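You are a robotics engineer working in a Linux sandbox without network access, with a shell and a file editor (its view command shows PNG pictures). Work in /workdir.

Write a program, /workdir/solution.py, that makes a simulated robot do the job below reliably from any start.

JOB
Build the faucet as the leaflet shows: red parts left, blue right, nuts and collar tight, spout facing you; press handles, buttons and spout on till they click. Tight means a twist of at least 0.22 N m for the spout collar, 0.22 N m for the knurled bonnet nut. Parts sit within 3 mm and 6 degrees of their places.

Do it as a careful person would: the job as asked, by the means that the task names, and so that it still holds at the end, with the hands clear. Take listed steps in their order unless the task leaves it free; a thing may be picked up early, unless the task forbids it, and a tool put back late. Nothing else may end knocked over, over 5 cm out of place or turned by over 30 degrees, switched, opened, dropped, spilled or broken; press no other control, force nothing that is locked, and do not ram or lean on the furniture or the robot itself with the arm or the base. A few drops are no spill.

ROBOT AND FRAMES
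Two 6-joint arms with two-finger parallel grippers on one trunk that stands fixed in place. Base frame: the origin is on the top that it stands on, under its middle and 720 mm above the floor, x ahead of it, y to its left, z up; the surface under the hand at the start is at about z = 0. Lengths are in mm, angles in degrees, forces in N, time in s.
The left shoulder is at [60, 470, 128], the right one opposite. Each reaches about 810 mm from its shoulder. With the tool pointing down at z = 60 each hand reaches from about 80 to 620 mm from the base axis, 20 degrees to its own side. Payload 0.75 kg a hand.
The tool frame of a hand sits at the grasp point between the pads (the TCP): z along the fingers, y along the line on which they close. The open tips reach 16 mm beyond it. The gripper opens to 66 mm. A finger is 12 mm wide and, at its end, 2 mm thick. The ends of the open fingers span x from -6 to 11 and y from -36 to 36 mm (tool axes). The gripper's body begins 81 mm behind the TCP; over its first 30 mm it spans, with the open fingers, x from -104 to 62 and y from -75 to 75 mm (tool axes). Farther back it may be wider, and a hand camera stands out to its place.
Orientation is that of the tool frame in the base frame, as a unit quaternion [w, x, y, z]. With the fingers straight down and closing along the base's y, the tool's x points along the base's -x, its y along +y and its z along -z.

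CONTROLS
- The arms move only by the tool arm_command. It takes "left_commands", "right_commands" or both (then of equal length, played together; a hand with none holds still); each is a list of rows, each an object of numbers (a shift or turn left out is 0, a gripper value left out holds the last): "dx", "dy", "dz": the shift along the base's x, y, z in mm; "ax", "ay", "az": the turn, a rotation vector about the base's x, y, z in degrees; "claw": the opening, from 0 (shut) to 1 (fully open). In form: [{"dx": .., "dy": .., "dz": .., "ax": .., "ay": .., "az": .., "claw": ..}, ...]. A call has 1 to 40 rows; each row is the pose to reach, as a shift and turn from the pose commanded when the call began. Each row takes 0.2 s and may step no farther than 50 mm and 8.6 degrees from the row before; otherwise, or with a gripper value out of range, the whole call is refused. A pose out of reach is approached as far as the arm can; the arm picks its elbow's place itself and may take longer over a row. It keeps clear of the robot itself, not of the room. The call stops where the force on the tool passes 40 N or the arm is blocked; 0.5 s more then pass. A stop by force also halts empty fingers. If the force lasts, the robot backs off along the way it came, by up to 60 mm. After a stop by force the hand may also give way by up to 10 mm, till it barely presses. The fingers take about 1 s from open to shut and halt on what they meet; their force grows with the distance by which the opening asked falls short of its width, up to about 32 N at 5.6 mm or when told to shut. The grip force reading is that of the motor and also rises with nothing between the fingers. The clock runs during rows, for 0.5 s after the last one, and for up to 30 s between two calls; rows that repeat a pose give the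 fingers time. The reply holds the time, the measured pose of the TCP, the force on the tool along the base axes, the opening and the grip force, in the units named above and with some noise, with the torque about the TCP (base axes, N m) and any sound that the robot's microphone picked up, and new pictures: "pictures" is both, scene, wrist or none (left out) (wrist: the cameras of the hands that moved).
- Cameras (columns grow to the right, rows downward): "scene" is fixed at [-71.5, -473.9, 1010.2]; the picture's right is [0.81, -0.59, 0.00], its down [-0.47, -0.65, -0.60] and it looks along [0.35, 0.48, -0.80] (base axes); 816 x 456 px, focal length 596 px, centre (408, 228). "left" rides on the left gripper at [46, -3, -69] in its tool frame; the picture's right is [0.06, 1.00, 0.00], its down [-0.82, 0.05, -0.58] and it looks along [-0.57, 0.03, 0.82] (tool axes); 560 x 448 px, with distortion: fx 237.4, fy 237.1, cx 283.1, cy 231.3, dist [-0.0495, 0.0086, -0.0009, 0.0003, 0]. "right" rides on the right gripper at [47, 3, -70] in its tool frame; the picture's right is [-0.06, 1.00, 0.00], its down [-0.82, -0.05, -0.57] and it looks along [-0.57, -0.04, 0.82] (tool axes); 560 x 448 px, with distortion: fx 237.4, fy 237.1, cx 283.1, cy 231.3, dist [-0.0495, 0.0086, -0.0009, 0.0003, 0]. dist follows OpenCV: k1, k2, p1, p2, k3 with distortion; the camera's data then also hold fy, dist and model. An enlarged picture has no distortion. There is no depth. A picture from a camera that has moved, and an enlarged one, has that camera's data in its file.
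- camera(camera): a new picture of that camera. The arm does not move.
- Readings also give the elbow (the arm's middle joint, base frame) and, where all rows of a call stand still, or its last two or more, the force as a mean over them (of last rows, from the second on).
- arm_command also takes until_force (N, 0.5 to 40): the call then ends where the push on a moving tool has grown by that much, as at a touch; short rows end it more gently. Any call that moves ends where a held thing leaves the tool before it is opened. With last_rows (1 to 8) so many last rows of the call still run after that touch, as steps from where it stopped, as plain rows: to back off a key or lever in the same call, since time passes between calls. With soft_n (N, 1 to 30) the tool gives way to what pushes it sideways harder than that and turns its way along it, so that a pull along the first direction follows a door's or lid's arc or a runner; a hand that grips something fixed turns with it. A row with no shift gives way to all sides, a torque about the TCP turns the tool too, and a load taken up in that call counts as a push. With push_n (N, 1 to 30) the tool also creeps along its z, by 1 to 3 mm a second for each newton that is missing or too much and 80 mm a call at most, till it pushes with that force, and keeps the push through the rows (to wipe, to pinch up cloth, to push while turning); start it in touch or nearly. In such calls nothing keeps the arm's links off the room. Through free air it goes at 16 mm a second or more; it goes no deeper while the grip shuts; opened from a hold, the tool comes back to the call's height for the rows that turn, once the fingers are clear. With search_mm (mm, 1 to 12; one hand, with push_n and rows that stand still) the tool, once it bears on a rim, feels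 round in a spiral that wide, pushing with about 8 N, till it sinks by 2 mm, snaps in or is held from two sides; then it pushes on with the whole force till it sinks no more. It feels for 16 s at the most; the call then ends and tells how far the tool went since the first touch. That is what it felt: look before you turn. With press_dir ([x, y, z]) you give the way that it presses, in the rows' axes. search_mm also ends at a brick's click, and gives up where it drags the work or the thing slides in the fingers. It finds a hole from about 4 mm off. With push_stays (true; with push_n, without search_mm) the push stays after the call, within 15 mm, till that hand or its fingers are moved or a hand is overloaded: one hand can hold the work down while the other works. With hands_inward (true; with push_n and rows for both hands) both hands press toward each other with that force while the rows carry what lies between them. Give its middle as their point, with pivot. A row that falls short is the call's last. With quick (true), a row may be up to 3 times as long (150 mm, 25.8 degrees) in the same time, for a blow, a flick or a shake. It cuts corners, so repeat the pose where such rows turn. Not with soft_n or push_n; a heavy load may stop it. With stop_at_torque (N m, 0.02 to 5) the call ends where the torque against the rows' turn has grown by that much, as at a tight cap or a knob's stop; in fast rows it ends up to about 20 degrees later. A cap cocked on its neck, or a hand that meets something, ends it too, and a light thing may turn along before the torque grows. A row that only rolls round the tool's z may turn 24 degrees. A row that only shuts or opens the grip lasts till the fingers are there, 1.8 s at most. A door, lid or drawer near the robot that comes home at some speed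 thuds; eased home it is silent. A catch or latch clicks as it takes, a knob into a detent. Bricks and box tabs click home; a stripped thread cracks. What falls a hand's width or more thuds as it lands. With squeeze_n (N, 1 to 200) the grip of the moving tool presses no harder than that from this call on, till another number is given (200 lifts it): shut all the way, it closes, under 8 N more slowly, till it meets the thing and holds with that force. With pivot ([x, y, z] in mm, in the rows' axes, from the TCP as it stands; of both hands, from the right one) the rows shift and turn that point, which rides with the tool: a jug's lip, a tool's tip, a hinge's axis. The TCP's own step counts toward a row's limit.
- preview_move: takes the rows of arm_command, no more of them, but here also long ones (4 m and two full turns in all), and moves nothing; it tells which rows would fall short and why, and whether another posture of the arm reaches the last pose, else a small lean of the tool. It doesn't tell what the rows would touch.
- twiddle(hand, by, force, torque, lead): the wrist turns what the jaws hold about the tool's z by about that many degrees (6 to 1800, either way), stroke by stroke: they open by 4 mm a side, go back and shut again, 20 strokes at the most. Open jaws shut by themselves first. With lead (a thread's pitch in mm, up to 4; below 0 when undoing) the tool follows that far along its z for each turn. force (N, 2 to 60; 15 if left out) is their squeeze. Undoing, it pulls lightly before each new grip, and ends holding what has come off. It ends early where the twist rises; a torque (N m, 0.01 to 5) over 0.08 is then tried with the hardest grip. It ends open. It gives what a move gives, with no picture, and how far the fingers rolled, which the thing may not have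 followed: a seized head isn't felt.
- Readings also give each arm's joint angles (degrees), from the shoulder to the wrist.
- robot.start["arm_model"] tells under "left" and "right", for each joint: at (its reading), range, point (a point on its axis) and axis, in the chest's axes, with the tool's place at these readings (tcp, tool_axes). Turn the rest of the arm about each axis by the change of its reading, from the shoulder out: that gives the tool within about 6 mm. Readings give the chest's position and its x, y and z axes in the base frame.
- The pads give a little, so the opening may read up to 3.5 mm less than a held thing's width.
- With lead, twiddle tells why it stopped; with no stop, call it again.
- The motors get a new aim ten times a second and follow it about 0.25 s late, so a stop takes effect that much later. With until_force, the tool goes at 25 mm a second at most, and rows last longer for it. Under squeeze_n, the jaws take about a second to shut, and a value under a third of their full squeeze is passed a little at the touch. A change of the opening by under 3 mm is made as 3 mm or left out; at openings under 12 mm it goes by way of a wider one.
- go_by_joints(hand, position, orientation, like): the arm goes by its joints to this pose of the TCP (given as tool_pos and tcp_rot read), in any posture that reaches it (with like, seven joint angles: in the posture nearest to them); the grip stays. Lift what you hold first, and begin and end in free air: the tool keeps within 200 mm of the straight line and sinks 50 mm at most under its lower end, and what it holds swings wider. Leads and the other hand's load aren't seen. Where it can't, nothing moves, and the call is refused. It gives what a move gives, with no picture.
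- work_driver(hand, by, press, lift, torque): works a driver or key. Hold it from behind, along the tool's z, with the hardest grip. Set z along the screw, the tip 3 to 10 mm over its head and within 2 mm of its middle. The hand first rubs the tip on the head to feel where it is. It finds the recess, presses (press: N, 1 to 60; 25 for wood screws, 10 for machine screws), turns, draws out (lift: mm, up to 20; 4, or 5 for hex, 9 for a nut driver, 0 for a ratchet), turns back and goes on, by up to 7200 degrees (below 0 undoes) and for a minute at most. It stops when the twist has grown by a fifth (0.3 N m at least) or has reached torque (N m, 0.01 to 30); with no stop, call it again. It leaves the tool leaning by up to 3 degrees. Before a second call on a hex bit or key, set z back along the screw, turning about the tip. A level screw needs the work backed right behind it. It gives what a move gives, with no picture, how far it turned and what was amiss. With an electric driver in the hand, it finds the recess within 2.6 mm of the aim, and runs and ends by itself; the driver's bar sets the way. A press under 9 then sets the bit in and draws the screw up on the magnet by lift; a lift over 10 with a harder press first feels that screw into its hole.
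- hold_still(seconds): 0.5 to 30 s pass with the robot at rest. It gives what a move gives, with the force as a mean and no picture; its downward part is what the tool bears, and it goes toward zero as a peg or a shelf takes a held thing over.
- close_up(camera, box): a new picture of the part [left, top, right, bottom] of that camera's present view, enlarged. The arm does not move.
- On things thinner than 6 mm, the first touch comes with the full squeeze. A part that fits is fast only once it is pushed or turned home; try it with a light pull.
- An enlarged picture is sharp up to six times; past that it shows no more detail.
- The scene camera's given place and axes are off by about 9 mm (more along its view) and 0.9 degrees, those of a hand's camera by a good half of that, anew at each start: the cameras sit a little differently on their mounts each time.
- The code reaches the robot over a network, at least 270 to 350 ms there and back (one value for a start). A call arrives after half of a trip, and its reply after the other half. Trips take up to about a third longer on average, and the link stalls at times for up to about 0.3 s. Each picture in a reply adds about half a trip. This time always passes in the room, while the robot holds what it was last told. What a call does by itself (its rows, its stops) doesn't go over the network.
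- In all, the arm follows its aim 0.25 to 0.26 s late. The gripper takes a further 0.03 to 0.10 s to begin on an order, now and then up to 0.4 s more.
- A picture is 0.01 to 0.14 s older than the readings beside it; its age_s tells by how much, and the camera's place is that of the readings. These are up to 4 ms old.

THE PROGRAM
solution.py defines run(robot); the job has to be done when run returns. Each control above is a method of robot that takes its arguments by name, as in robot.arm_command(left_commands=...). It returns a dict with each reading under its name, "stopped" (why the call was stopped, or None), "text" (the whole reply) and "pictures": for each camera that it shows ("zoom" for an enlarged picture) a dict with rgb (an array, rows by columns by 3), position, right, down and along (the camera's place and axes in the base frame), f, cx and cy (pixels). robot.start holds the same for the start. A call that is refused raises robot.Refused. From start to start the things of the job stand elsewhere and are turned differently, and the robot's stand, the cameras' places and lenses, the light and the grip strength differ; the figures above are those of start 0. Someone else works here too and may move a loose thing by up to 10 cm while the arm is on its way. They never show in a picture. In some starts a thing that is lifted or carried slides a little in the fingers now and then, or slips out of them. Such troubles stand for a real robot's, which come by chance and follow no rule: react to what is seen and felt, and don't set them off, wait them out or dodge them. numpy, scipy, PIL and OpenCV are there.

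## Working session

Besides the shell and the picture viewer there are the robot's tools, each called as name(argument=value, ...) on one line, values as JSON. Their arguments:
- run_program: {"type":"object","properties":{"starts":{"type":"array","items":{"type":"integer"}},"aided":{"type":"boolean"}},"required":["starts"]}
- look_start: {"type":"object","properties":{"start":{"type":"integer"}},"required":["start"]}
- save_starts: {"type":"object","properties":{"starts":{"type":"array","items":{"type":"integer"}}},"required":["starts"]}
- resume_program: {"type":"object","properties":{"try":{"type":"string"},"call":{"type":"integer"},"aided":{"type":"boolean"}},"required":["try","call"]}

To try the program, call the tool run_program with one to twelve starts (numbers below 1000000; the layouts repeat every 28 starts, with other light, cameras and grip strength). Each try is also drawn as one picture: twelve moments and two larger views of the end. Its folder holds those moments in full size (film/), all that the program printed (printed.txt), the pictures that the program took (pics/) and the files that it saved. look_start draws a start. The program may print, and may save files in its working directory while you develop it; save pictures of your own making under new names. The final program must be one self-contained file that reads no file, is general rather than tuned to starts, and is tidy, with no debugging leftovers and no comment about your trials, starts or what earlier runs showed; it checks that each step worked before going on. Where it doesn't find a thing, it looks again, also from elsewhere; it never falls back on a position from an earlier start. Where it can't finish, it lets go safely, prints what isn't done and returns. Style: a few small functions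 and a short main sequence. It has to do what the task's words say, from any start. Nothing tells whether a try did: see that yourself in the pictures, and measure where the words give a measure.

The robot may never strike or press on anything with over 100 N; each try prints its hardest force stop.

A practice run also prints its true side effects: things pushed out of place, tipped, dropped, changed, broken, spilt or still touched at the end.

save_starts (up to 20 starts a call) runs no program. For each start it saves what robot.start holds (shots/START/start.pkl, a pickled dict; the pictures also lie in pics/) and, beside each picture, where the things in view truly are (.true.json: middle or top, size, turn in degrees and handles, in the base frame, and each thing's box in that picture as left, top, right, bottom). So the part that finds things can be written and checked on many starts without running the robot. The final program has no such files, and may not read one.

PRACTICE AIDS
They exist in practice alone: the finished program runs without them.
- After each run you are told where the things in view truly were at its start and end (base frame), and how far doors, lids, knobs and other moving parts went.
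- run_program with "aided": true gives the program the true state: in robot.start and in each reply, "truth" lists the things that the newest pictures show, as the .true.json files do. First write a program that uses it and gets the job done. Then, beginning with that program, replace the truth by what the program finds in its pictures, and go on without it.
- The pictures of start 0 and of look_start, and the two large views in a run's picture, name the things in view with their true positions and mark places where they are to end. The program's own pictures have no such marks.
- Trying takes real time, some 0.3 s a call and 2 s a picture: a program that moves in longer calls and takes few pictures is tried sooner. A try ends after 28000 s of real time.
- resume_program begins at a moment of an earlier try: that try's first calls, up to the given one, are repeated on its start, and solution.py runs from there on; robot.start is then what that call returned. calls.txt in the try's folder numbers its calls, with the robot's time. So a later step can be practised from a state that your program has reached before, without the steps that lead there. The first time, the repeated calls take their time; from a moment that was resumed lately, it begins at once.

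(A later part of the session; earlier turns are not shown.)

run_program(starts=[39,42,43,45,46,47,48,49], aided=true)

```text
start 39: the program ran to its end; ended at 1839 s after 808 calls; force stops 0; side effects: none; picture: runs/036_start39/film.png
truly, at the start (base frame, mm): faucet deck plate middle [329.0, 41.0, 6.0], turned -11.0 degrees; red valve cartridge middle [425.0, -326.0, 33.0], turned -111.0 degrees; handle dome middle [105.0, 280.0, 16.0], turned -134.0 degrees; blue valve cartridge middle [386.0, -335.0, 33.0], turned -99.0 degrees; handle dome middle [109.0, -22.0, 16.0], turned 47.0 degrees; spout collar middle [386.0, 229.0, 14.0], turned -59.0 degrees; knurled bonnet nut middle [53.0, 130.0, 10.0], turned -172.0 degrees; cross handle middle [170.0, -636.0, 17.0], turned 58.0 degrees; red index button middle [339.0, -189.0, 9.0], turned -7.0 degrees; knurled bonnet nut middle [218.0, 157.0, 10.0], turned 97.0 degrees; cross handle middle [76.0, -284.0, 17.0], turned -83.0 degrees; blue index button middle [318.0, -232.0, 9.0], turned -7.0 degrees; gooseneck spout middle [387.0, -503.0, 120.0], turned 10.0 degrees; faucet parts block middle [294.0, -462.0, 20.0], turned -80.0 degrees; leaflet middle [566.0, -251.0, 133.0], turned -90.0 degrees
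truly, at the end (base frame, mm): faucet deck plate middle [236.0, -189.0, 56.0], turned -90.0 degrees; red valve cartridge middle [235.0, -90.0, 85.0], turned -99.0 degrees; handle dome middle [235.0, -90.0, 78.0], turned -114.0 degrees; blue valve cartridge middle [234.0, -290.0, 85.0], turned -91.0 degrees; handle dome middle [235.0, -291.0, 78.0], turned 122.0 degrees; spout collar middle [235.0, -190.0, 76.0], turned -128.0 degrees; knurled bonnet nut middle [235.0, -290.0, 73.0], turned 159.0 degrees; cross handle middle [235.0, -290.0, 113.0], turned 180.0 degrees; red index button middle [235.0, -90.0, 132.0], turned 24.0 degrees; knurled bonnet nut middle [235.0, -90.0, 73.0], turned 55.0 degrees; cross handle middle [235.0, -90.0, 113.0], turned -90.0 degrees; blue index button middle [235.0, -290.0, 132.0], turned 37.0 degrees; gooseneck spout middle [182.0, -190.0, 173.0], turned -90.0 degrees; faucet parts block middle [292.0, -462.0, 20.0], turned -80.0 degrees; leaflet middle [566.0, -251.0, 133.0], turned -90.0 degrees
Trying again: the deck plate is not where it was seen.

start 42: the program ran to its end; ended at 2354 s after 1006 calls; force stops 0; side effects: none; picture: runs/036_start42/film.png
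truly, at the start (base frame, mm): faucet deck plate middle [436.0, 73.0, 6.0], turned -89.0 degrees; red valve cartridge middle [189.0, -147.0, 33.0], turned -155.0 degrees; handle dome middle [466.0, 437.0, 16.0], turned 172.0 degrees; blue valve cartridge middle [155.0, -200.0, 33.0], turned 2.0 degrees; handle dome middle [34.0, 298.0, 16.0], turned 25.0 degrees; spout collar middle [257.0, 240.0, 14.0], turned 32.0 degrees; knurled bonnet nut middle [206.0, 378.0, 10.0], turned -102.0 degrees; cross handle middle [383.0, -549.0, 17.0], turned 4.0 degrees; red index button middle [417.0, 25.0, 21.0], turned -132.0 degrees; knurled bonnet nut middle [395.0, 313.0, 10.0], turned 61.0 degrees; cross handle middle [441.0, -152.0, 17.0], turned 50.0 degrees; blue index button middle [261.0, -235.0, 9.0], turned -143.0 degrees; gooseneck spout middle [459.0, -380.0, 120.0], turned 10.0 degrees; faucet parts block middle [366.0, -339.0, 20.0], turned -80.0 degrees; leaflet middle [625.0, -116.0, 133.0], turned -91.0 degrees
truly, at the end (base frame, mm): faucet deck plate middle [286.0, -41.0, 56.0], turned -90.0 degrees; handle dome middle [285.0, 60.0, 78.0], turned 81.0 degrees; handle dome middle [285.0, -140.0, 78.0], turned 162.0 degrees; spout collar middle [285.0, -40.0, 76.0], turned 28.0 degrees; cross handle middle [285.0, -140.0, 113.0], turned 90.0 degrees; red index button middle [285.0, 60.0, 132.0], turned -108.0 degrees; cross handle middle [285.0, 60.0, 113.0], turned 90.0 degrees; gooseneck spout middle [232.0, -40.0, 173.0], turned -90.0 degrees; faucet parts block middle [365.0, -326.0, 20.0], turned -90.0 degrees
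Trying again: the collar is not where it was seen.
Trying again: the red button is not where it was seen.
Trying again: the red button does not click.
Trying again: the red button is not where it was seen.
Trying again: the red button is not what it seemed.
Trying again: the spout does not go on.

start 43: the program ran to its end; ended at 2515 s after 1066 calls; force stops 0; side effects: fc block was pushed out of place; picture: runs/036_start43/film.png
truly, at the start (base frame, mm): faucet deck plate middle [415.0, 38.0, 6.0], turned 99.0 degrees; red valve cartridge middle [143.0, -348.0, 33.0], turned -149.0 degrees; handle dome middle [99.0, 156.0, 16.0], turned 137.0 degrees; blue valve cartridge middle [169.0, -102.0, 33.0], turned 127.0 degrees; handle dome middle [497.0, 397.0, 16.0], turned 119.0 degrees; spout collar middle [454.0, 253.0, 14.0], turned 34.0 degrees; knurled bonnet nut middle [297.0, 423.0, 10.0], turned 137.0 degrees; cross handle middle [366.0, -495.0, 17.0], turned 13.0 degrees; red index button middle [149.0, -150.0, 9.0], turned 112.0 degrees; knurled bonnet nut middle [287.0, 267.0, 10.0], turned 38.0 degrees; cross handle middle [496.0, -304.0, 17.0], turned 65.0 degrees; blue index button middle [403.0, -187.0, 9.0], turned -42.0 degrees; gooseneck spout middle [392.0, -372.0, 120.0], turned -4.0 degrees; faucet parts block middle [311.0, -310.0, 20.0], turned -94.0 degrees; leaflet middle [609.0, 11.0, 133.0], turned -90.0 degrees
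truly, at the end (base frame, mm): faucet deck plate middle [286.0, -41.0, 56.0], turned -90.0 degrees; handle dome middle [285.0, -141.0, 78.0], turned -141.0 degrees; blue valve cartridge middle [285.0, -141.0, 85.0], turned 103.0 degrees; handle dome middle [285.0, 61.0, 78.0], turned 30.0 degrees; spout collar middle [285.0, -40.0, 76.0], turned -23.0 degrees; knurled bonnet nut middle [285.0, 60.0, 73.0], turned 14.0 degrees; cross handle middle [57.0, -209.0, 19.0], turned 94.0 degrees; red index button middle [285.0, 60.0, 132.0], turned 143.0 degrees; cross handle middle [285.0, 60.0, 113.0], turned 90.0 degrees; blue index button middle [215.0, -75.0, 9.0], turned -81.0 degrees; gooseneck spout middle [454.0, -320.0, 12.0], turned 7.0 degrees; faucet parts block middle [360.0, -292.0, 20.0], turned -94.0 degrees
Trying again: the red cartridge does not go on.
Trying again: the spout does not go on.
Trying again: the spout does not go on.
Trying again: the spout does not click.
Trying again: the spout is not where it was seen.
Trying again: the spout is not where it was seen.
Trying again: the spout is not where it was seen.
Trying again: the spout is not where it was seen.

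start 45: the program ran to its end; ended at 1955 s after 830 calls; force stops 0; side effects: none; picture: runs/036_start45/film.png
truly, at the start (base frame, mm): faucet deck plate middle [347.0, 60.0, 6.0], turned -1.0 degrees; red valve cartridge middle [144.0, -568.0, 33.0], turned -107.0 degrees; handle dome middle [309.0, 227.0, 16.0], turned 102.0 degrees; blue valve cartridge middle [424.0, -239.0, 33.0], turned -163.0 degrees; handle dome middle [406.0, -152.0, 16.0], turned 129.0 degrees; spout collar middle [431.0, 154.0, 14.0], turned -12.0 degrees; knurled bonnet nut middle [183.0, 201.0, 10.0], turned -170.0 degrees; cross handle middle [211.0, -607.0, 17.0], turned 84.0 degrees; red index button middle [379.0, -625.0, 9.0], turned -40.0 degrees; knurled bonnet nut middle [521.0, 192.0, 10.0], turned -106.0 degrees; cross handle middle [485.0, -425.0, 17.0], turned -134.0 degrees; blue index button middle [342.0, -583.0, 9.0], turned 74.0 degrees; gooseneck spout middle [404.0, -500.0, 120.0], turned 0.0 degrees; faucet parts block middle [319.0, -445.0, 20.0], turned -90.0 degrees; leaflet middle [611.0, -120.0, 133.0], turned -90.0 degrees
truly, at the end (base frame, mm): faucet deck plate middle [285.0, -189.0, 56.0], turned -90.0 degrees; red valve cartridge middle [285.0, -90.0, 85.0], turned -8.0 degrees; handle dome middle [286.0, -90.0, 78.0], turned 147.0 degrees; blue valve cartridge middle [286.0, -290.0, 85.0], turned -158.0 degrees; handle dome middle [285.0, -290.0, 78.0], turned -156.0 degrees; spout collar middle [285.0, -190.0, 76.0], turned -56.0 degrees; knurled bonnet nut middle [285.0, -90.0, 73.0], turned 141.0 degrees; cross handle middle [285.0, -290.0, 113.0], turned 180.0 degrees; red index button middle [285.0, -90.0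, 132.0], turned 79.0 degrees; knurled bonnet nut middle [285.0, -290.0, 73.0], turned 148.0 degrees; cross handle middle [285.0, -90.0, 113.0], turned 0.0 degrees; blue index button middle [285.0, -290.0, 132.0], turned -136.0 degrees; gooseneck spout middle [232.0, -189.0, 173.0], turned -91.0 degrees; faucet parts block middle [318.0, -444.0, 20.0], turned -89.0 degrees
Trying again: the dome is not what it seemed.

start 46: the program ran to its end; ended at 2507 s after 1058 calls; force stops 0; side effects: none; picture: runs/036_start46/film.png
truly, at the start (base frame, mm): faucet deck plate middle [278.0, 60.0, 6.0], turned -134.0 degrees; red valve cartridge middle [331.0, -434.0, 33.0], turned -46.0 degrees; handle dome middle [452.0, -96.0, 16.0], turned 48.0 degrees; blue valve cartridge middle [192.0, -379.0, 33.0], turned 49.0 degrees; handle dome middle [463.0, 188.0, 16.0], turned 114.0 degrees; spout collar middle [473.0, 79.0, 14.0], turned -36.0 degrees; knurled bonnet nut middle [217.0, 275.0, 10.0], turned -168.0 degrees; cross handle middle [172.0, -729.0, 17.0], turned -145.0 degrees; red index button middle [387.0, -304.0, 9.0], turned -35.0 degrees; knurled bonnet nut middle [292.0, 224.0, 10.0], turned 170.0 degrees; cross handle middle [453.0, -393.0, 17.0], turned -118.0 degrees; gooseneck spout middle [368.0, -622.0, 120.0], turned -16.0 degrees; leaflet middle [613.0, -249.0, 133.0], turned -88.0 degrees; faucet parts block middle [302.0, -544.0, 20.0], turned -106.0 degrees
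truly, at the end (base frame, mm): faucet deck plate middle [285.0, -241.0, 56.0], turned -90.0 degrees; handle dome middle [284.0, -340.0, 78.0], turned 101.0 degrees; handle dome middle [285.0, -139.0, 78.0], turned 85.0 degrees; spout collar middle [285.0, -240.0, 76.0], turned -61.0 degrees; cross handle middle [285.0, -340.0, 113.0], turned 0.0 degrees; red index button middle [285.0, -140.0, 133.0], turned 12.0 degrees; cross handle middle [285.0, -140.0, 115.0], turned -72.0 degrees; blue index button middle [285.0, -340.0, 132.0], turned -59.0 degrees; gooseneck spout middle [490.0, -234.0, 76.0], turned -102.0 degrees; faucet parts block middle [403.0, -149.0, 51.0], turned -12.0 degrees
Trying again: the spout is not on its seat.
Trying again: the spout was not found.
Trying again: the spout was not found.
Trying again: the spout was not found.
Trying again: the spout was not found.
Trying again: the spout was not found.
Trying again: the spout was not found.

start 47: the program ran to its end; ended at 2190 s after 926 calls; force stops 1, the hardest at 45 N; side effects: fc block was pushed out of place; picture: runs/036_start47/film.png
truly, at the start (base frame, mm): faucet deck plate middle [415.0, 82.0, 6.0], turned 95.0 degrees; red valve cartridge middle [257.0, -504.0, 33.0], turned 8.0 degrees; handle dome middle [506.0, 318.0, 16.0], turned 155.0 degrees; blue valve cartridge middle [446.0, -238.0, 33.0], turned -106.0 degrees; handle dome middle [101.0, 150.0, 16.0], turned -180.0 degrees; spout collar middle [385.0, 280.0, 14.0], turned -18.0 degrees; knurled bonnet nut middle [312.0, 324.0, 10.0], turned -164.0 degrees; cross handle middle [94.0, -119.0, 17.0], turned -88.0 degrees; red index button middle [145.0, -306.0, 9.0], turned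 -70.0 degrees; knurled bonnet nut middle [244.0, 442.0, 10.0], turned -96.0 degrees; cross handle middle [537.0, -296.0, 17.0], turned -123.0 degrees; gooseneck spout middle [390.0, -385.0, 120.0], turned -2.0 degrees; faucet parts block middle [306.0, -327.0, 20.0], turned -91.0 degrees; leaflet middle [600.0, 5.0, 133.0], turned -96.0 degrees
truly, at the end (base frame, mm): faucet deck plate middle [285.0, -40.0, 56.0], turned -90.0 degrees; handle dome middle [285.0, 60.0, 78.0], turned 80.0 degrees; handle dome middle [284.0, -139.0, 78.0], turned -104.0 degrees; spout collar middle [285.0, -40.0, 76.0], turned -74.0 degrees; cross handle middle [285.0, 60.0, 113.0], turned -89.0 degrees; red index button middle [285.0, 60.0, 132.0], turned -70.0 degrees; knurled bonnet nut middle [285.0, 60.0, 73.0], turned 175.0 degrees; cross handle middle [285.0, -140.0, 113.0], turned 0.0 degrees; blue index button middle [285.0, -140.0, 132.0], turned -102.0 degrees; gooseneck spout middle [480.0, -384.0, 12.0], turned 25.0 degrees; faucet parts block middle [364.0, -356.0, 20.0], turned -100.0 degrees
Trying again: the spout does not go on.
Trying again: the right arm was stopped: stopped in row 5 (right hand): the force on the tool passed its limit at 45 N (the readings are from after the stop); the commanded pose is now the measured one.
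Trying again: the spout does not go on.
Trying again: the spout is not where it was seen.
Trying again: the spout is not where it was seen.
Trying again: the spout is not where it was seen.
Trying again: the spout is not where it was seen.

start 48: the program ran to its end; ended at 2060 s after 880 calls; force stops 7, the hardest at 40 N; side effects: fc spout is still touched; picture: runs/036_start48/film.png
truly, at the start (base frame, mm): faucet deck plate middle [235.0, 317.0, 6.0], turned -4.0 degrees; red valve cartridge middle [302.0, -231.0, 33.0], turned 16.0 degrees; handle dome middle [373.0, 157.0, 16.0], turned -122.0 degrees; blue valve cartridge middle [456.0, -163.0, 33.0], turned 69.0 degrees; handle dome middle [210.0, 658.0, 16.0], turned -179.0 degrees; spout collar middle [435.0, 435.0, 14.0], turned 123.0 degrees; knurled bonnet nut middle [215.0, 486.0, 10.0], turned 144.0 degrees; cross handle middle [182.0, -280.0, 17.0], turned 140.0 degrees; red index button middle [288.0, -69.0, 10.0], turned 4.0 degrees; knurled bonnet nut middle [335.0, 511.0, 10.0], turned -161.0 degrees; cross handle middle [299.0, -400.0, 17.0], turned -33.0 degrees; blue index button middle [159.0, -88.0, 9.0], turned 74.0 degrees; gooseneck spout middle [369.0, -193.0, 120.0], turned 3.0 degrees; leaflet middle [546.0, 141.0, 133.0], turned -95.0 degrees
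truly, at the end (base frame, mm): faucet deck plate middle [234.0, 111.0, 56.0], turned -90.0 degrees; handle dome middle [235.0, 9.0, 78.0], turned -166.0 degrees; handle dome middle [235.0, 211.0, 78.0], turned 45.0 degrees; spout collar middle [235.0, 110.0, 76.0], turned 19.0 degrees; knurled bonnet nut middle [235.0, 10.0, 73.0], turned 141.0 degrees; cross handle middle [235.0, 210.0, 113.0], turned 0.0 degrees; knurled bonnet nut middle [235.0, 210.0, 73.0], turned 66.0 degrees; cross handle middle [235.0, 10.0, 113.0], turned -1.0 degrees; blue index button middle [235.0, 10.0, 132.0], turned 12.0 degrees; gooseneck spout middle [366.0, -183.0, 144.0], turned 7.0 degrees; faucet parts block middle [304.0, -171.0, 20.0], turned -67.0 degrees; leaflet middle [546.0, 141.0, 133.0], turned -95.0 degrees
Trying again: the red button is not where it was seen.
Trying again: the left arm was stopped: stopped in row 4 (left hand): the force on the tool passed its limit at 40 N (the readings are from after the stop); the commanded pose is now the measured one.
Trying again: the spout does not go on.
Trying again: the left arm was stopped: stopped in row 2 (left hand): the force on the tool passed its limit at 40 N (the readings are from after the stop); the commanded pose is now the measured one.
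Trying again: the left arm was stopped: stopped in row 2 (left hand): the force on the tool passed its limit at 40 N (the readings are from after the stop); the commanded pose is now the measured one.
Trying again: the left arm was stopped: stopped in row 3 (left hand): the force on the tool passed its limit at 40 N (the readings are from after the stop); the commanded pose is now the measured one.
Trying again: the left arm was stopped: stopped in row 3 (left hand): the force on the tool passed its limit at 40 N (the readings are from after the stop); the commanded pose is now the measured one.
Trying again: the left arm was stopped: stopped in row 2 (left hand): the force on the tool passed its limit at 40 N (the readings are from after the stop); the commanded pose is now the measured one.

start 49: the program ran to its end; ended at 1763 s after 756 calls; force stops 0; side effects: none; picture: runs/036_start49/film.png
truly, at the start (base frame, mm): faucet deck plate middle [368.0, 204.0, 6.0], turned -17.0 degrees; red valve cartridge middle [135.0, 18.0, 33.0], turned -132.0 degrees; handle dome middle [407.0, -43.0, 16.0], turned -105.0 degrees; blue valve cartridge middle [314.0, -406.0, 33.0], turned -110.0 degrees; handle dome middle [64.0, 132.0, 16.0], turned -97.0 degrees; spout collar middle [508.0, 327.0, 14.0], turned 171.0 degrees; knurled bonnet nut middle [116.0, 348.0, 10.0], turned -92.0 degrees; cross handle middle [397.0, -492.0, 17.0], turned 2.0 degrees; red index button middle [468.0, -29.0, 9.0], turned -87.0 degrees; knurled bonnet nut middle [221.0, 410.0, 10.0], turned -161.0 degrees; cross handle middle [238.0, -515.0, 17.0], turned 71.0 degrees; blue index button middle [322.0, -229.0, 9.0], turned 130.0 degrees; gooseneck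 spout middle [405.0, -366.0, 120.0], turned 0.0 degrees; faucet parts block middle [320.0, -310.0, 20.0], turned -90.0 degrees; leaflet middle [626.0, 6.0, 133.0], turned -91.0 degrees
truly, at the end (base frame, mm): faucet deck plate middle [284.0, -41.0, 56.0], turned -90.0 degrees; handle dome middle [285.0, -140.0, 78.0], turned -30.0 degrees; handle dome middle [285.0, 61.0, 78.0], turned -22.0 degrees; spout collar middle [285.0, -40.0, 76.0], turned 106.0 degrees; cross handle middle [285.0, 60.0, 113.0], turned -90.0 degrees; red index button middle [285.0, 60.0, 132.0], turned -72.0 degrees; cross handle middle [285.0, -140.0, 113.0], turned 90.0 degrees; gooseneck spout middle [232.0, -41.0, 173.0], turned -89.0 degrees; faucet parts block middle [320.0, -310.0, 20.0], turned -90.0 degrees
Trying again: the dome is not where it was seen.
```

```bash
cd /workdir; sp(){ n=$(grep -n "SNAP 11" runs/$1/dbg.txt | cut -d: -f1); tail -n +$n runs/$1/dbg.txt | grep -v IDENT | cut -c1-200 | head -$2; }; sp 036_start43 95
```

```text
[823 1859s] SNAP 11
[825 1862s]     measure v 156 spout [4.  4.  1.5 0.7 0.7 7. ] share 0.58 153 moved [ 2.43 -0.85 -1.04 -0.45  0.13 -0.05]
[825 1862s] PLAN spout [ 397.64 -313.96    9.01] right False cost 7.7 lean 0 [ 397.64 -313.96    9.01] tilts 2>2 0.4s
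[827 1868s]     measure v 157 spout [6.  6.  0.5 0.3 0.3 0.3] share 0.59 102 moved [-0.15 -0.33  0.09 -0.13  0.05  0.02]
[830 1874s]    settle 3 [-0.6   0.69 -0.83 -0.11 -0.14  0.05]
[831 1874s]     measure v 158 spout [2.  2.  0.5 0.3 0.3 0.1] share 0.59 100 moved [-0.27  1.06  0.1  -0.1   0.01 -0.  ]
[832 1878s]       slide [  0.26   2.48 -74.48] miss [-0.14 -2.3   0.07 -0.14  0.11 -0.12] F [0.5 0.1 4.7] {}
[833 1880s]       slide [ 0.13  2.41 -5.06] miss [ 0.83  0.58 -0.35 -0.18  0.21 -0.14] F [ 0.3 -0.1  3.8] {}
[834 1881s]   TOOK spout open 17.1 gf 32.9 F [ 1.4 -0.6  5.8] M [-0.15  0.16  0.  ] [ 23.   3.  98.   0.  79. 113.]
[836 1888s]    press 1 {} 1s went [-0.21  0.5   0.19 -0.17 -0.08  0.54] open 17.1 gf 32.9 F [-4.3 -1.9  0.1] M [-0.13  0.1  -0.03] {}
[838 1891s]       slide [0.16 0.13 8.  ] miss [-0.65  0.29 -0.48  0.13 -0.27 -0.  ] F [ 2.8 -0.5 -5.2] {}
[839 1894s]       slide [ 2.22  0.98 77.91] miss [ 0.39  0.12 -0.82  0.04 -0.09  0.  ] F [-8.  -4.2 -5.1] {}
[840 1896s]       slide [ 0.02  0.21 20.82] miss [ 0.15 -0.22 -0.32 -0.   -0.   -0.02] F [-9.3 -4.9 -6.4] {}
[842 1898s]     measure v 159 spout [4.  4.  1.5 0.7 0.7 7. ] share 0.50 89 moved [-3.15 -3.04 -0.63 -0.98  1.38  0.18]
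[842 1898s] PLAN spout [ 394.08 -316.27    8.57] right True cost 4.5 lean 30 [285.57 -38.06  61.  ] tilts 3>0 0.1s
[844 1902s]     measure v 160 spout [6.  6.  0.5 0.3 0.3 0.3] share 0.59 84 moved [ 2.71  2.44  1.01  0.34  0.11 -0.55]
[847 1907s]    settle 3 [-0.49  0.98 -0.48 -0.1  -0.06 -0.04]
[848 1907s]     measure v 161 spout [2.  2.  0.5 0.3 0.3 0.1] share 0.65 93 moved [ 0.7  -0.48 -0.16 -0.31 -0.71  0.15]
[849 1910s]       slide [ 14.69 -12.72 -34.77] miss [-0.03 -0.65  0.27  0.18 -0.07 -0.08] F [0.2 0.8 4.2] {}
[850 1912s]       slide [ 1.97 -0.86 -4.62] miss [-0.27 -0.65  0.73  0.3  -0.03 -0.05] F [1.2 0.9 3.5] {}
[851 1913s]   TOOK spout open 17.1 gf 33.0 F [0.3 0.4 3.5] M [-0.06  0.09 -0.12] [ 40.   1. 113. -33.  64.  84.]
[852 1916s]       slide [ 0.  0. 57.] miss [-0.36 -0.04 -3.36 -0.19  0.87 -0.36] F [  3.1   1.8 -10.5] {}
[853 1916s]     measure v 162 spout [1.5 0.7 1.5 0.2 1.5 0.1] share 0.46 46 moved [ 6.18 -4.05  0.84 -0.92 -2.24 -0.16]
[853 1916s]     measure v 162 spout [ 6.   0.7  6.   0.2 14.   0.1] share 0.33 38 moved [ 3.09 -1.99 -3.13  3.67  5.1  -0.32]
[853 1916s]    load spout change [-6.88  0.05  2.82 -0.29 -2.35  0.48] vs nominal [-6.44  0.85  1.52 -0.26 -2.29  0.45] open 17.1 gf 33.1 F [  3.1   1.8 -10.5] M [ 0.06 -0.34  0.09]
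[856 1927s]     measure v 163 spout [1.5 0.7 1.5 0.2 1.5 0.1] share 0.51 49 moved [-5.52  9.59  0.54  4.84  2.69 -0.02]
[856 1927s]    load spout change [-10.05  -0.1    4.65   0.12  -5.54  -0.06] vs nominal [-16.5    0.75   6.17  -0.16  -7.83   0.37] open 17.1 gf 33.4 F [10.5 13.5 -1.2] M [-0.14  0.08  0.05]
[865 1940s]    settle 9 [-4.49  1.87 10.48  1.08  0.18  0.26]
[865 1940s]   LOWER from [-4.88  4.11 43.54  1.08  0.18  0.26] [ 54.  17.  71.  20.  83. -71.]
[866 1942s]       slide [ 4.49 -1.87 -5.94] miss [-4.69  2.37  4.04  1.03  0.27 -0.03] F [-5.6 -4.9  9.5] {}
[867 1944s]    press 5 {} 2s went [ 0.88  0.    0.28 -0.43  0.08  0.12] open 17.3 gf 32.9 F [-7.2 -5.1  4.5] M [ 0.34  0.14 -0.11] {}
[868 1961s]    press 8 {'search_mm': 4} 17s went [ 2.39 -6.99 -2.97 -1.01 -0.64  1.77] open 17.3 gf 32.5 F [5.7 8.6 6.3] M [ 0.18 -0.03  0.01] {'the right tool went since the first touch': [2.2, -7.0,
[869 1963s]       slide [ 1.41  4.62 -6.01] miss [-1.07 -1.53  5.87  0.07  0.84 -1.01] F [2.2 1.  8.4] {}
[870 1964s]    press 5 {} 2s went [ 0.    0.2   0.    0.08 -0.05 -0.04] open 17.3 gf 33.1 F [1.  0.4 7. ] M [-0.23  0.09  0.05] {}
[871 1964s]     measure v 164 spout [1.5 0.7 1.5 0.2 1.5 0.1] share 0.42 40 moved [ 0.02 -1.69  1.62 -0.89  0.04 -0.23]
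[871 1964s]     measure v 164 spout [ 6.   0.7  6.   0.2 14.   0.1] share 0.42 43 moved [ 0.73 -2.62 -0.41 -3.79 -2.    0.07]
[871 1964s]    load spout change [ 0.75  0.83 -2.06 -0.34  0.76  0.39] vs nominal [-15.75   1.58   4.11  -0.47  -7.07   0.79] open 17.3 gf 33.1 F [1.  0.4 7. ] M [-0.23  0.09  0.05]
[872 1983s]    press 8 {'search_mm': 5} 19s went [ 6.92 -6.11 -2.05  0.95  0.48  1.01] open 17.3 gf 32.9 F [ 6.8 10.8  8.5] M [0.36 0.3  0.1 ] {'the right tool went since the first touch': [6.9, -6.2,
[873 1985s]       slide [-5.92  7.32 -5.94] miss [ 0.33 -4.31  5.01 -0.12 -0.65 -0.8 ] F [ 3.2  3.3 14.4] {}
[874 1987s]    press 5 {} 2s went [ 0.38 -1.49 -0.13 -0.64 -0.09  0.02] open 17.3 gf 33.1 F [ 2.3  4.6 11.7] M [-0.4   0.28  0.07] {}
[875 1987s]     measure v 165 spout [1.5 0.7 1.5 0.2 1.5 0.1] share 0.45 43 moved [-1.97  2.34  2.77  1.45  1.17 -0.06]
[875 1987s]     measure v 165 spout [ 6.   0.7  6.   0.2 14.   0.1] share 0.38 38 moved [ 0.47 -1.19  2.43 -2.33 -1.49 -0.12]
[875 1987s]    load spout change [-3.83  0.49 -1.46 -0.23 -1.84  0.2 ] vs nominal [-19.58   2.07   2.65  -0.71  -8.91   0.99] open 17.3 gf 33.1 F [ 2.3  4.6 11.7] M [-0.4   0.28  0.07]
[876 2006s]    press 8 {'search_mm': 6} 19s went [ 5.2  -2.81 -2.46  0.92  0.39  1.2 ] open 17.3 gf 33.1 F [ 4.1 12.   7.6] M [ 0.53  0.1  -0.1 ] {'the right tool went since the first touch': [5.2, -3
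[877 2008s]       slide [-6.33  9.22 -5.9 ] miss [ 6.45 -9.6   6.11  0.12 -0.33 -1.  ] F [-5.3 -6.9  2.8] {}
[878 2010s]    press 5 {} 2s went [-0.22  0.7  -0.11 -0.14 -0.31 -0.21] open 17.3 gf 33.6 F [-5.7 -6.7  4.3] M [ 0.    0.31 -0.05] {}
[879 2010s]     measure v 166 spout [1.5 0.7 1.5 0.2 1.5 0.1] share 0.41 41 moved [ 0.5  -3.49  1.33 -3.87 -1.5  -0.21]
[879 2010s]     measure v 166 spout [ 6.   0.7  6.   0.2 14.   0.1] share 0.48 49 moved [ 1.86 -5.35  2.11 -5.41 -2.62 -0.19]
[879 2010s]    load spout change [ 4.45  0.97 -3.97 -0.36  6.    0.16] vs nominal [-15.13   3.03  -1.32  -1.    -2.91   1.21] open 17.3 gf 33.6 F [-5.7 -6.7  4.3] M [ 0.    0.31 -0.05]
[879 2010s] PRINT Trying again: the spout does not go on.
[880 2013s]       slide [ 0.    0.   17.26] miss [  0.43  -2.08 -10.74  -1.54   0.48   0.46] F [-8.3 -9.9 -9.3] {}
[881 2013s]     measure v 167 spout [1.5 0.7 1.5 0.2 1.5 0.1] share 0.40 41 moved [ 0.98 -1.52 -0.09 -1.01 -0.58  0.07]
[881 2013s]     measure v 167 spout [ 6.   0.7  6.   0.2 14.   0.1] share 0.41 41 moved [-0.93  1.75 -0.16  1.65  0.89  0.03]
[881 2013s]    load spout change [ 1.73 -0.08 -0.52 -0.03  1.16 -0.07] vs nominal [-13.4    2.95  -1.84  -1.02  -1.75   1.16] open 17.3 gf 33.0 F [-8.3 -9.9 -9.3] M [ 0.34 -0.02 -0.04]
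[884 2024s]     measure v 168 spout [1.5 0.7 1.5 0.2 1.5 0.1] share 0.43 44 moved [ 0.27 -0.36  0.16 -0.34 -0.25  0.02]
[884 2024s]     measure v 168 spout [ 6.   0.7  6.   0.2 14.   0.1] share 0.40 41 moved [ 0.91 -0.79 -0.31 -0.77 -0.95  0.06]
[884 2024s]    load spout change [-0.44 -0.16  0.07  0.14 -0.39 -0.06] vs nominal [-13.84   2.79  -1.78  -0.89  -2.15   1.09] open 17.3 gf 32.5 F [-0.2 -0.1 -1. ] M [-0.09  0.03 -0.1 ]
[890 2034s]    settle 6 [ 0.41  0.66  1.81 -0.19 -0.04 -0.15]
[890 2034s]   LOWER from [ 0.46  0.29 34.84 -0.19 -0.04 -0.15] [ 40.   0. 108. -30.  70.  79.]
[891 2036s]       slide [-0.41 -0.66 -5.97] miss [-0.12  0.04 -0.12 -0.04 -0.14 -0.07] F [0.2 1.4 1.9] {}
[892 2037s]       slide [ 0.12 -0.04 -5.99] miss [ 0.57 -0.48  2.29  0.09 -0.3   0.09] F [-0.2  0.9  6.3] {}
[893 2038s]       slide [-0.57  0.48 -5.99] miss [ 2.06  0.42  5.68 -0.05 -0.75  0.56] F [-1.5  1.4 13. ] {}
[894 2040s]    press 5 {} 2s went [-0.1  -0.2   0.1  -0.03  0.03 -0.14] open 17.3 gf 33.2 F [-4.7 -3.6  4.9] M [ 0.06 -0.12  0.14] {}
[895 2052s]   STOP arm_command stopped in row 3 (right hand): it sank and bears again, or is held from two sides; the commanded pose is now the measured one
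[895 2052s]    press 8 {'search_mm': 4} 12s went [ 4.86  4.35 -9.77 -0.49  1.35 -1.23] open 17.3 gf 33.0 F [5.1 5.  4.6] M [-0.15  0.37 -0.21] {'the right tool went since the first touch': [5.0, 4.4, 
[896 2054s]       slide [-1.36 -1.17 -5.95] miss [ 0.06  0.08  6.23  0.58 -0.92  0.35] F [ 7.6  6.6 -1.9] {}
[897 2056s]    press 5 {} 2s went [ 1.59 -1.22 -1.5  -0.07 -1.03  0.82] open 17.3 gf 33.0 F [2.8 3.7 7.1] M [-0.32  0.43 -0.14] {}
[898 2056s]     measure v 169 spout [1.5 0.7 1.5 0.2 1.5 0.1] share 0.34 36 moved [-0.45 -3.87 -2.42 -0.67 -0.03 -0.02]
[898 2056s]     measure v 169 spout [ 6.   0.7  6.   0.2 14.   0.1] share 0.28 32 moved [-4.51 -1.4  -3.5   3.83  7.26 -0.14]
[898 2056s]    load spout change [0. 0. 0. 0. 0. 0.] vs nominal [-13.84   2.79  -1.78  -0.89  -2.15   1.09] open 17.3 gf 33.0 F [2.8 3.7 7.1] M [-0.32  0.43 -0.14]
[899 2070s]   STOP arm_command stopped in row 3 (right hand): it sank and bears again, or is held from two sides; the commanded pose is now the measured one
[899 2070s]    press 8 {'search_mm': 5} 14s went [  4.04  -1.27 -11.41   0.57  -1.42  -0.64] open 17.3 gf 33.0 F [ 1.  -0.1  0.4] M [0.14 0.03 0.05] {'the right tool went since the first touch': [3.8,
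[900 2071s]       slide [ 6.68  2.14 -3.42] miss [ 2.79 -1.54  2.13 -0.89  0.1   0.44] F [-10.6  -7.2  10.2] {}
[901 2073s]    press 5 {} 2s went [ 0.41 -0.1  -0.19  0.2   0.12 -0.32] open 17.3 gf 33.1 F [-6.1 -5.7  4.8] M [-0.05 -0.21  0.14] {}
[902 2073s]     measure v 170 spout [1.5 0.7 1.5 0.2 1.5 0.1] share 0.37 38 moved [-9.57  3.34 -2.54  2.26  4.29 -0.29]
[902 2073s]     measure v 170 spout [ 6.   0.7  6.   0.2 14.   0.1] share 0.34 41 moved [-17.65   8.65   1.64   9.74  14.71  -0.84]
[902 2073s]    load spout change [ 9.99 -2.21 -2.12  0.35  4.84 -0.27] vs nominal [-3.85  0.58 -3.89 -0.5   2.69  0.85] open 17.3 gf 33.1 F [-6.1 -5.7  4.8] M [-0.05 -0.21  0.14]
[902 2073s]   LOWER to [11.04  3.49 -1.51  1.58  4.51 -0.14] 
[903 2076s]    press 1 {} 3s went [ 0.2   0.2  -0.61 -0.06  0.19 -0.19] open 17.3 gf 32.9 F [-5.2 -4.4  2. ] M [ 0.05 -0.28  0.12] {}
[905 2079s]       slide [-2.68  2.44  7.13] miss [-1.03  0.99  1.16 -0.17 -0.16  0.31] F [ 3.   1.6 -5.9] {}
[906 2081s]       slide [-13.04  11.84  36.28] miss [-0.   -1.08 -0.27  0.08 -0.53  0.2 ] F [ 1.7  1.  -4.8] {}
[907 2083s]       slide [-6.69  7.18 18.1 ] miss [ 0.22  0.79 -1.19  0.36  0.15 -0.18] F [ 1.5  0.5 -4.8] {}
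[909 2086s]     measure v 171 spout [4.  4.  1.5 0.7 0.7 7. ] share 0.59 130 moved [12.02  3.04  1.35  0.28  0.72 14.44]
[909 2086s] PLAN spout [ 409.51 -311.27   10.77] right True cost 5.8 lean 40 [285.57 -38.06  61.  ] tilts 3>0 0.5s
[911 2092s]     measure v 172 spout [6.  6.  0.5 0.3 0.3 0.3] share 0.57 119 moved [ 0.57  0.48  1.08  0.31 -0.23  0.55]
[914 2097s]    settle 3 [ 0.47 -0.46 -0.34  0.11  0.01 -0.12]
[915 2097s]     measure v 173 spout [2.  2.  0.5 0.3 0.3 0.1] share 0.49 96 moved [-0.32 -0.17 -0.57 -0.17  0.17 -0.07]
[916 2100s]       slide [ 15.59 -19.48 -30.89] miss [ 0.34  0.33 -0.42  0.09 -0.36 -0.01] F [-0.8  0.2  4.5] {}
[917 2102s]       slide [ 1.64 -2.86 -3.4 ] miss [ 0.56  0.05  0.89 -0.38  0.12  0.03] F [-0.3  1.3  4.8] {}
[918 2103s]   TOOK spout open 17.1 gf 33.2 F [0.5 0.7 2.6] M [-0.23  0.   -0.17] [ 44.  10. 106. -42.  75. 103.]
[919 2106s]       slide [ 0.  0. 57.] miss [ 0.52  0.79 -2.75  0.24  0.16 -0.59] F [  2.7   2.2 -11.7] {}
[920 2106s]     measure v 174 spout [1.5 0.7 1.5 0.2 1.5 0.1] share 0.47 58 moved [ 4.55 -3.27  0.04 -0.44 -0.97  0.3 ]
[920 2106s]     measure v 174 spout [ 6.   0.7  6.   0.2 14.   0.1] share 0.27 34 moved [-0.72  1.    0.74  0.91  0.82 -0.06]
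[920 2106s]    load spout change [-4.25  1.3   3.4  -0.51 -0.98  0.1 ] vs nominal [-3.91  1.51  2.49 -0.7  -0.83  0.32] open 17.1 gf 32.7 F [  2.7   2.2 -11.7] M [ 0.07 -0.35  0.15]
[923 2118s]     measure v 175 spout [1.5 0.7 1.5 0.2 1.5 0.1] share 0.46 57 moved [-0.87 19.58  2.4   9.25  0.28  0.05]
```

```bash
cd /workdir && cat dev/fits.py; dev/py dev/fits.py 036:43 161,162,163,164,168,169
```

```text
"""fits.py RUN i,j,k : draw the logged fits (guess in blue, best fit coloured)"""
from off import *
n=sys.argv[1]; M=metas(n); sel=[int(a) for a in sys.argv[2].split(',')]
K={k.name:k for k in vars(F).values() if isinstance(k,Kind)}
ims=[];lab=[]
for i in sel:
    v=getview(n,M[i]); fs=M[i].get('fits',[])
    if fs:
        f=max(fs,key=lambda f:f[3]*f[4]); im=draw(v,K[f[0]].edges,f[2]); lab.append(f'{i} {f[0]} {f[3]:.2f}/{f[4]}')
    else: im=v.rgb.astype(np.uint8); lab.append(str(i))
    ims.append(im)
c=4 if len(ims)>6 else 3 if len(ims)>4 else 2
mont(ims,c,'/workdir/out/s.jpg',lab,(400,320) if c==4 else (520,416))
```

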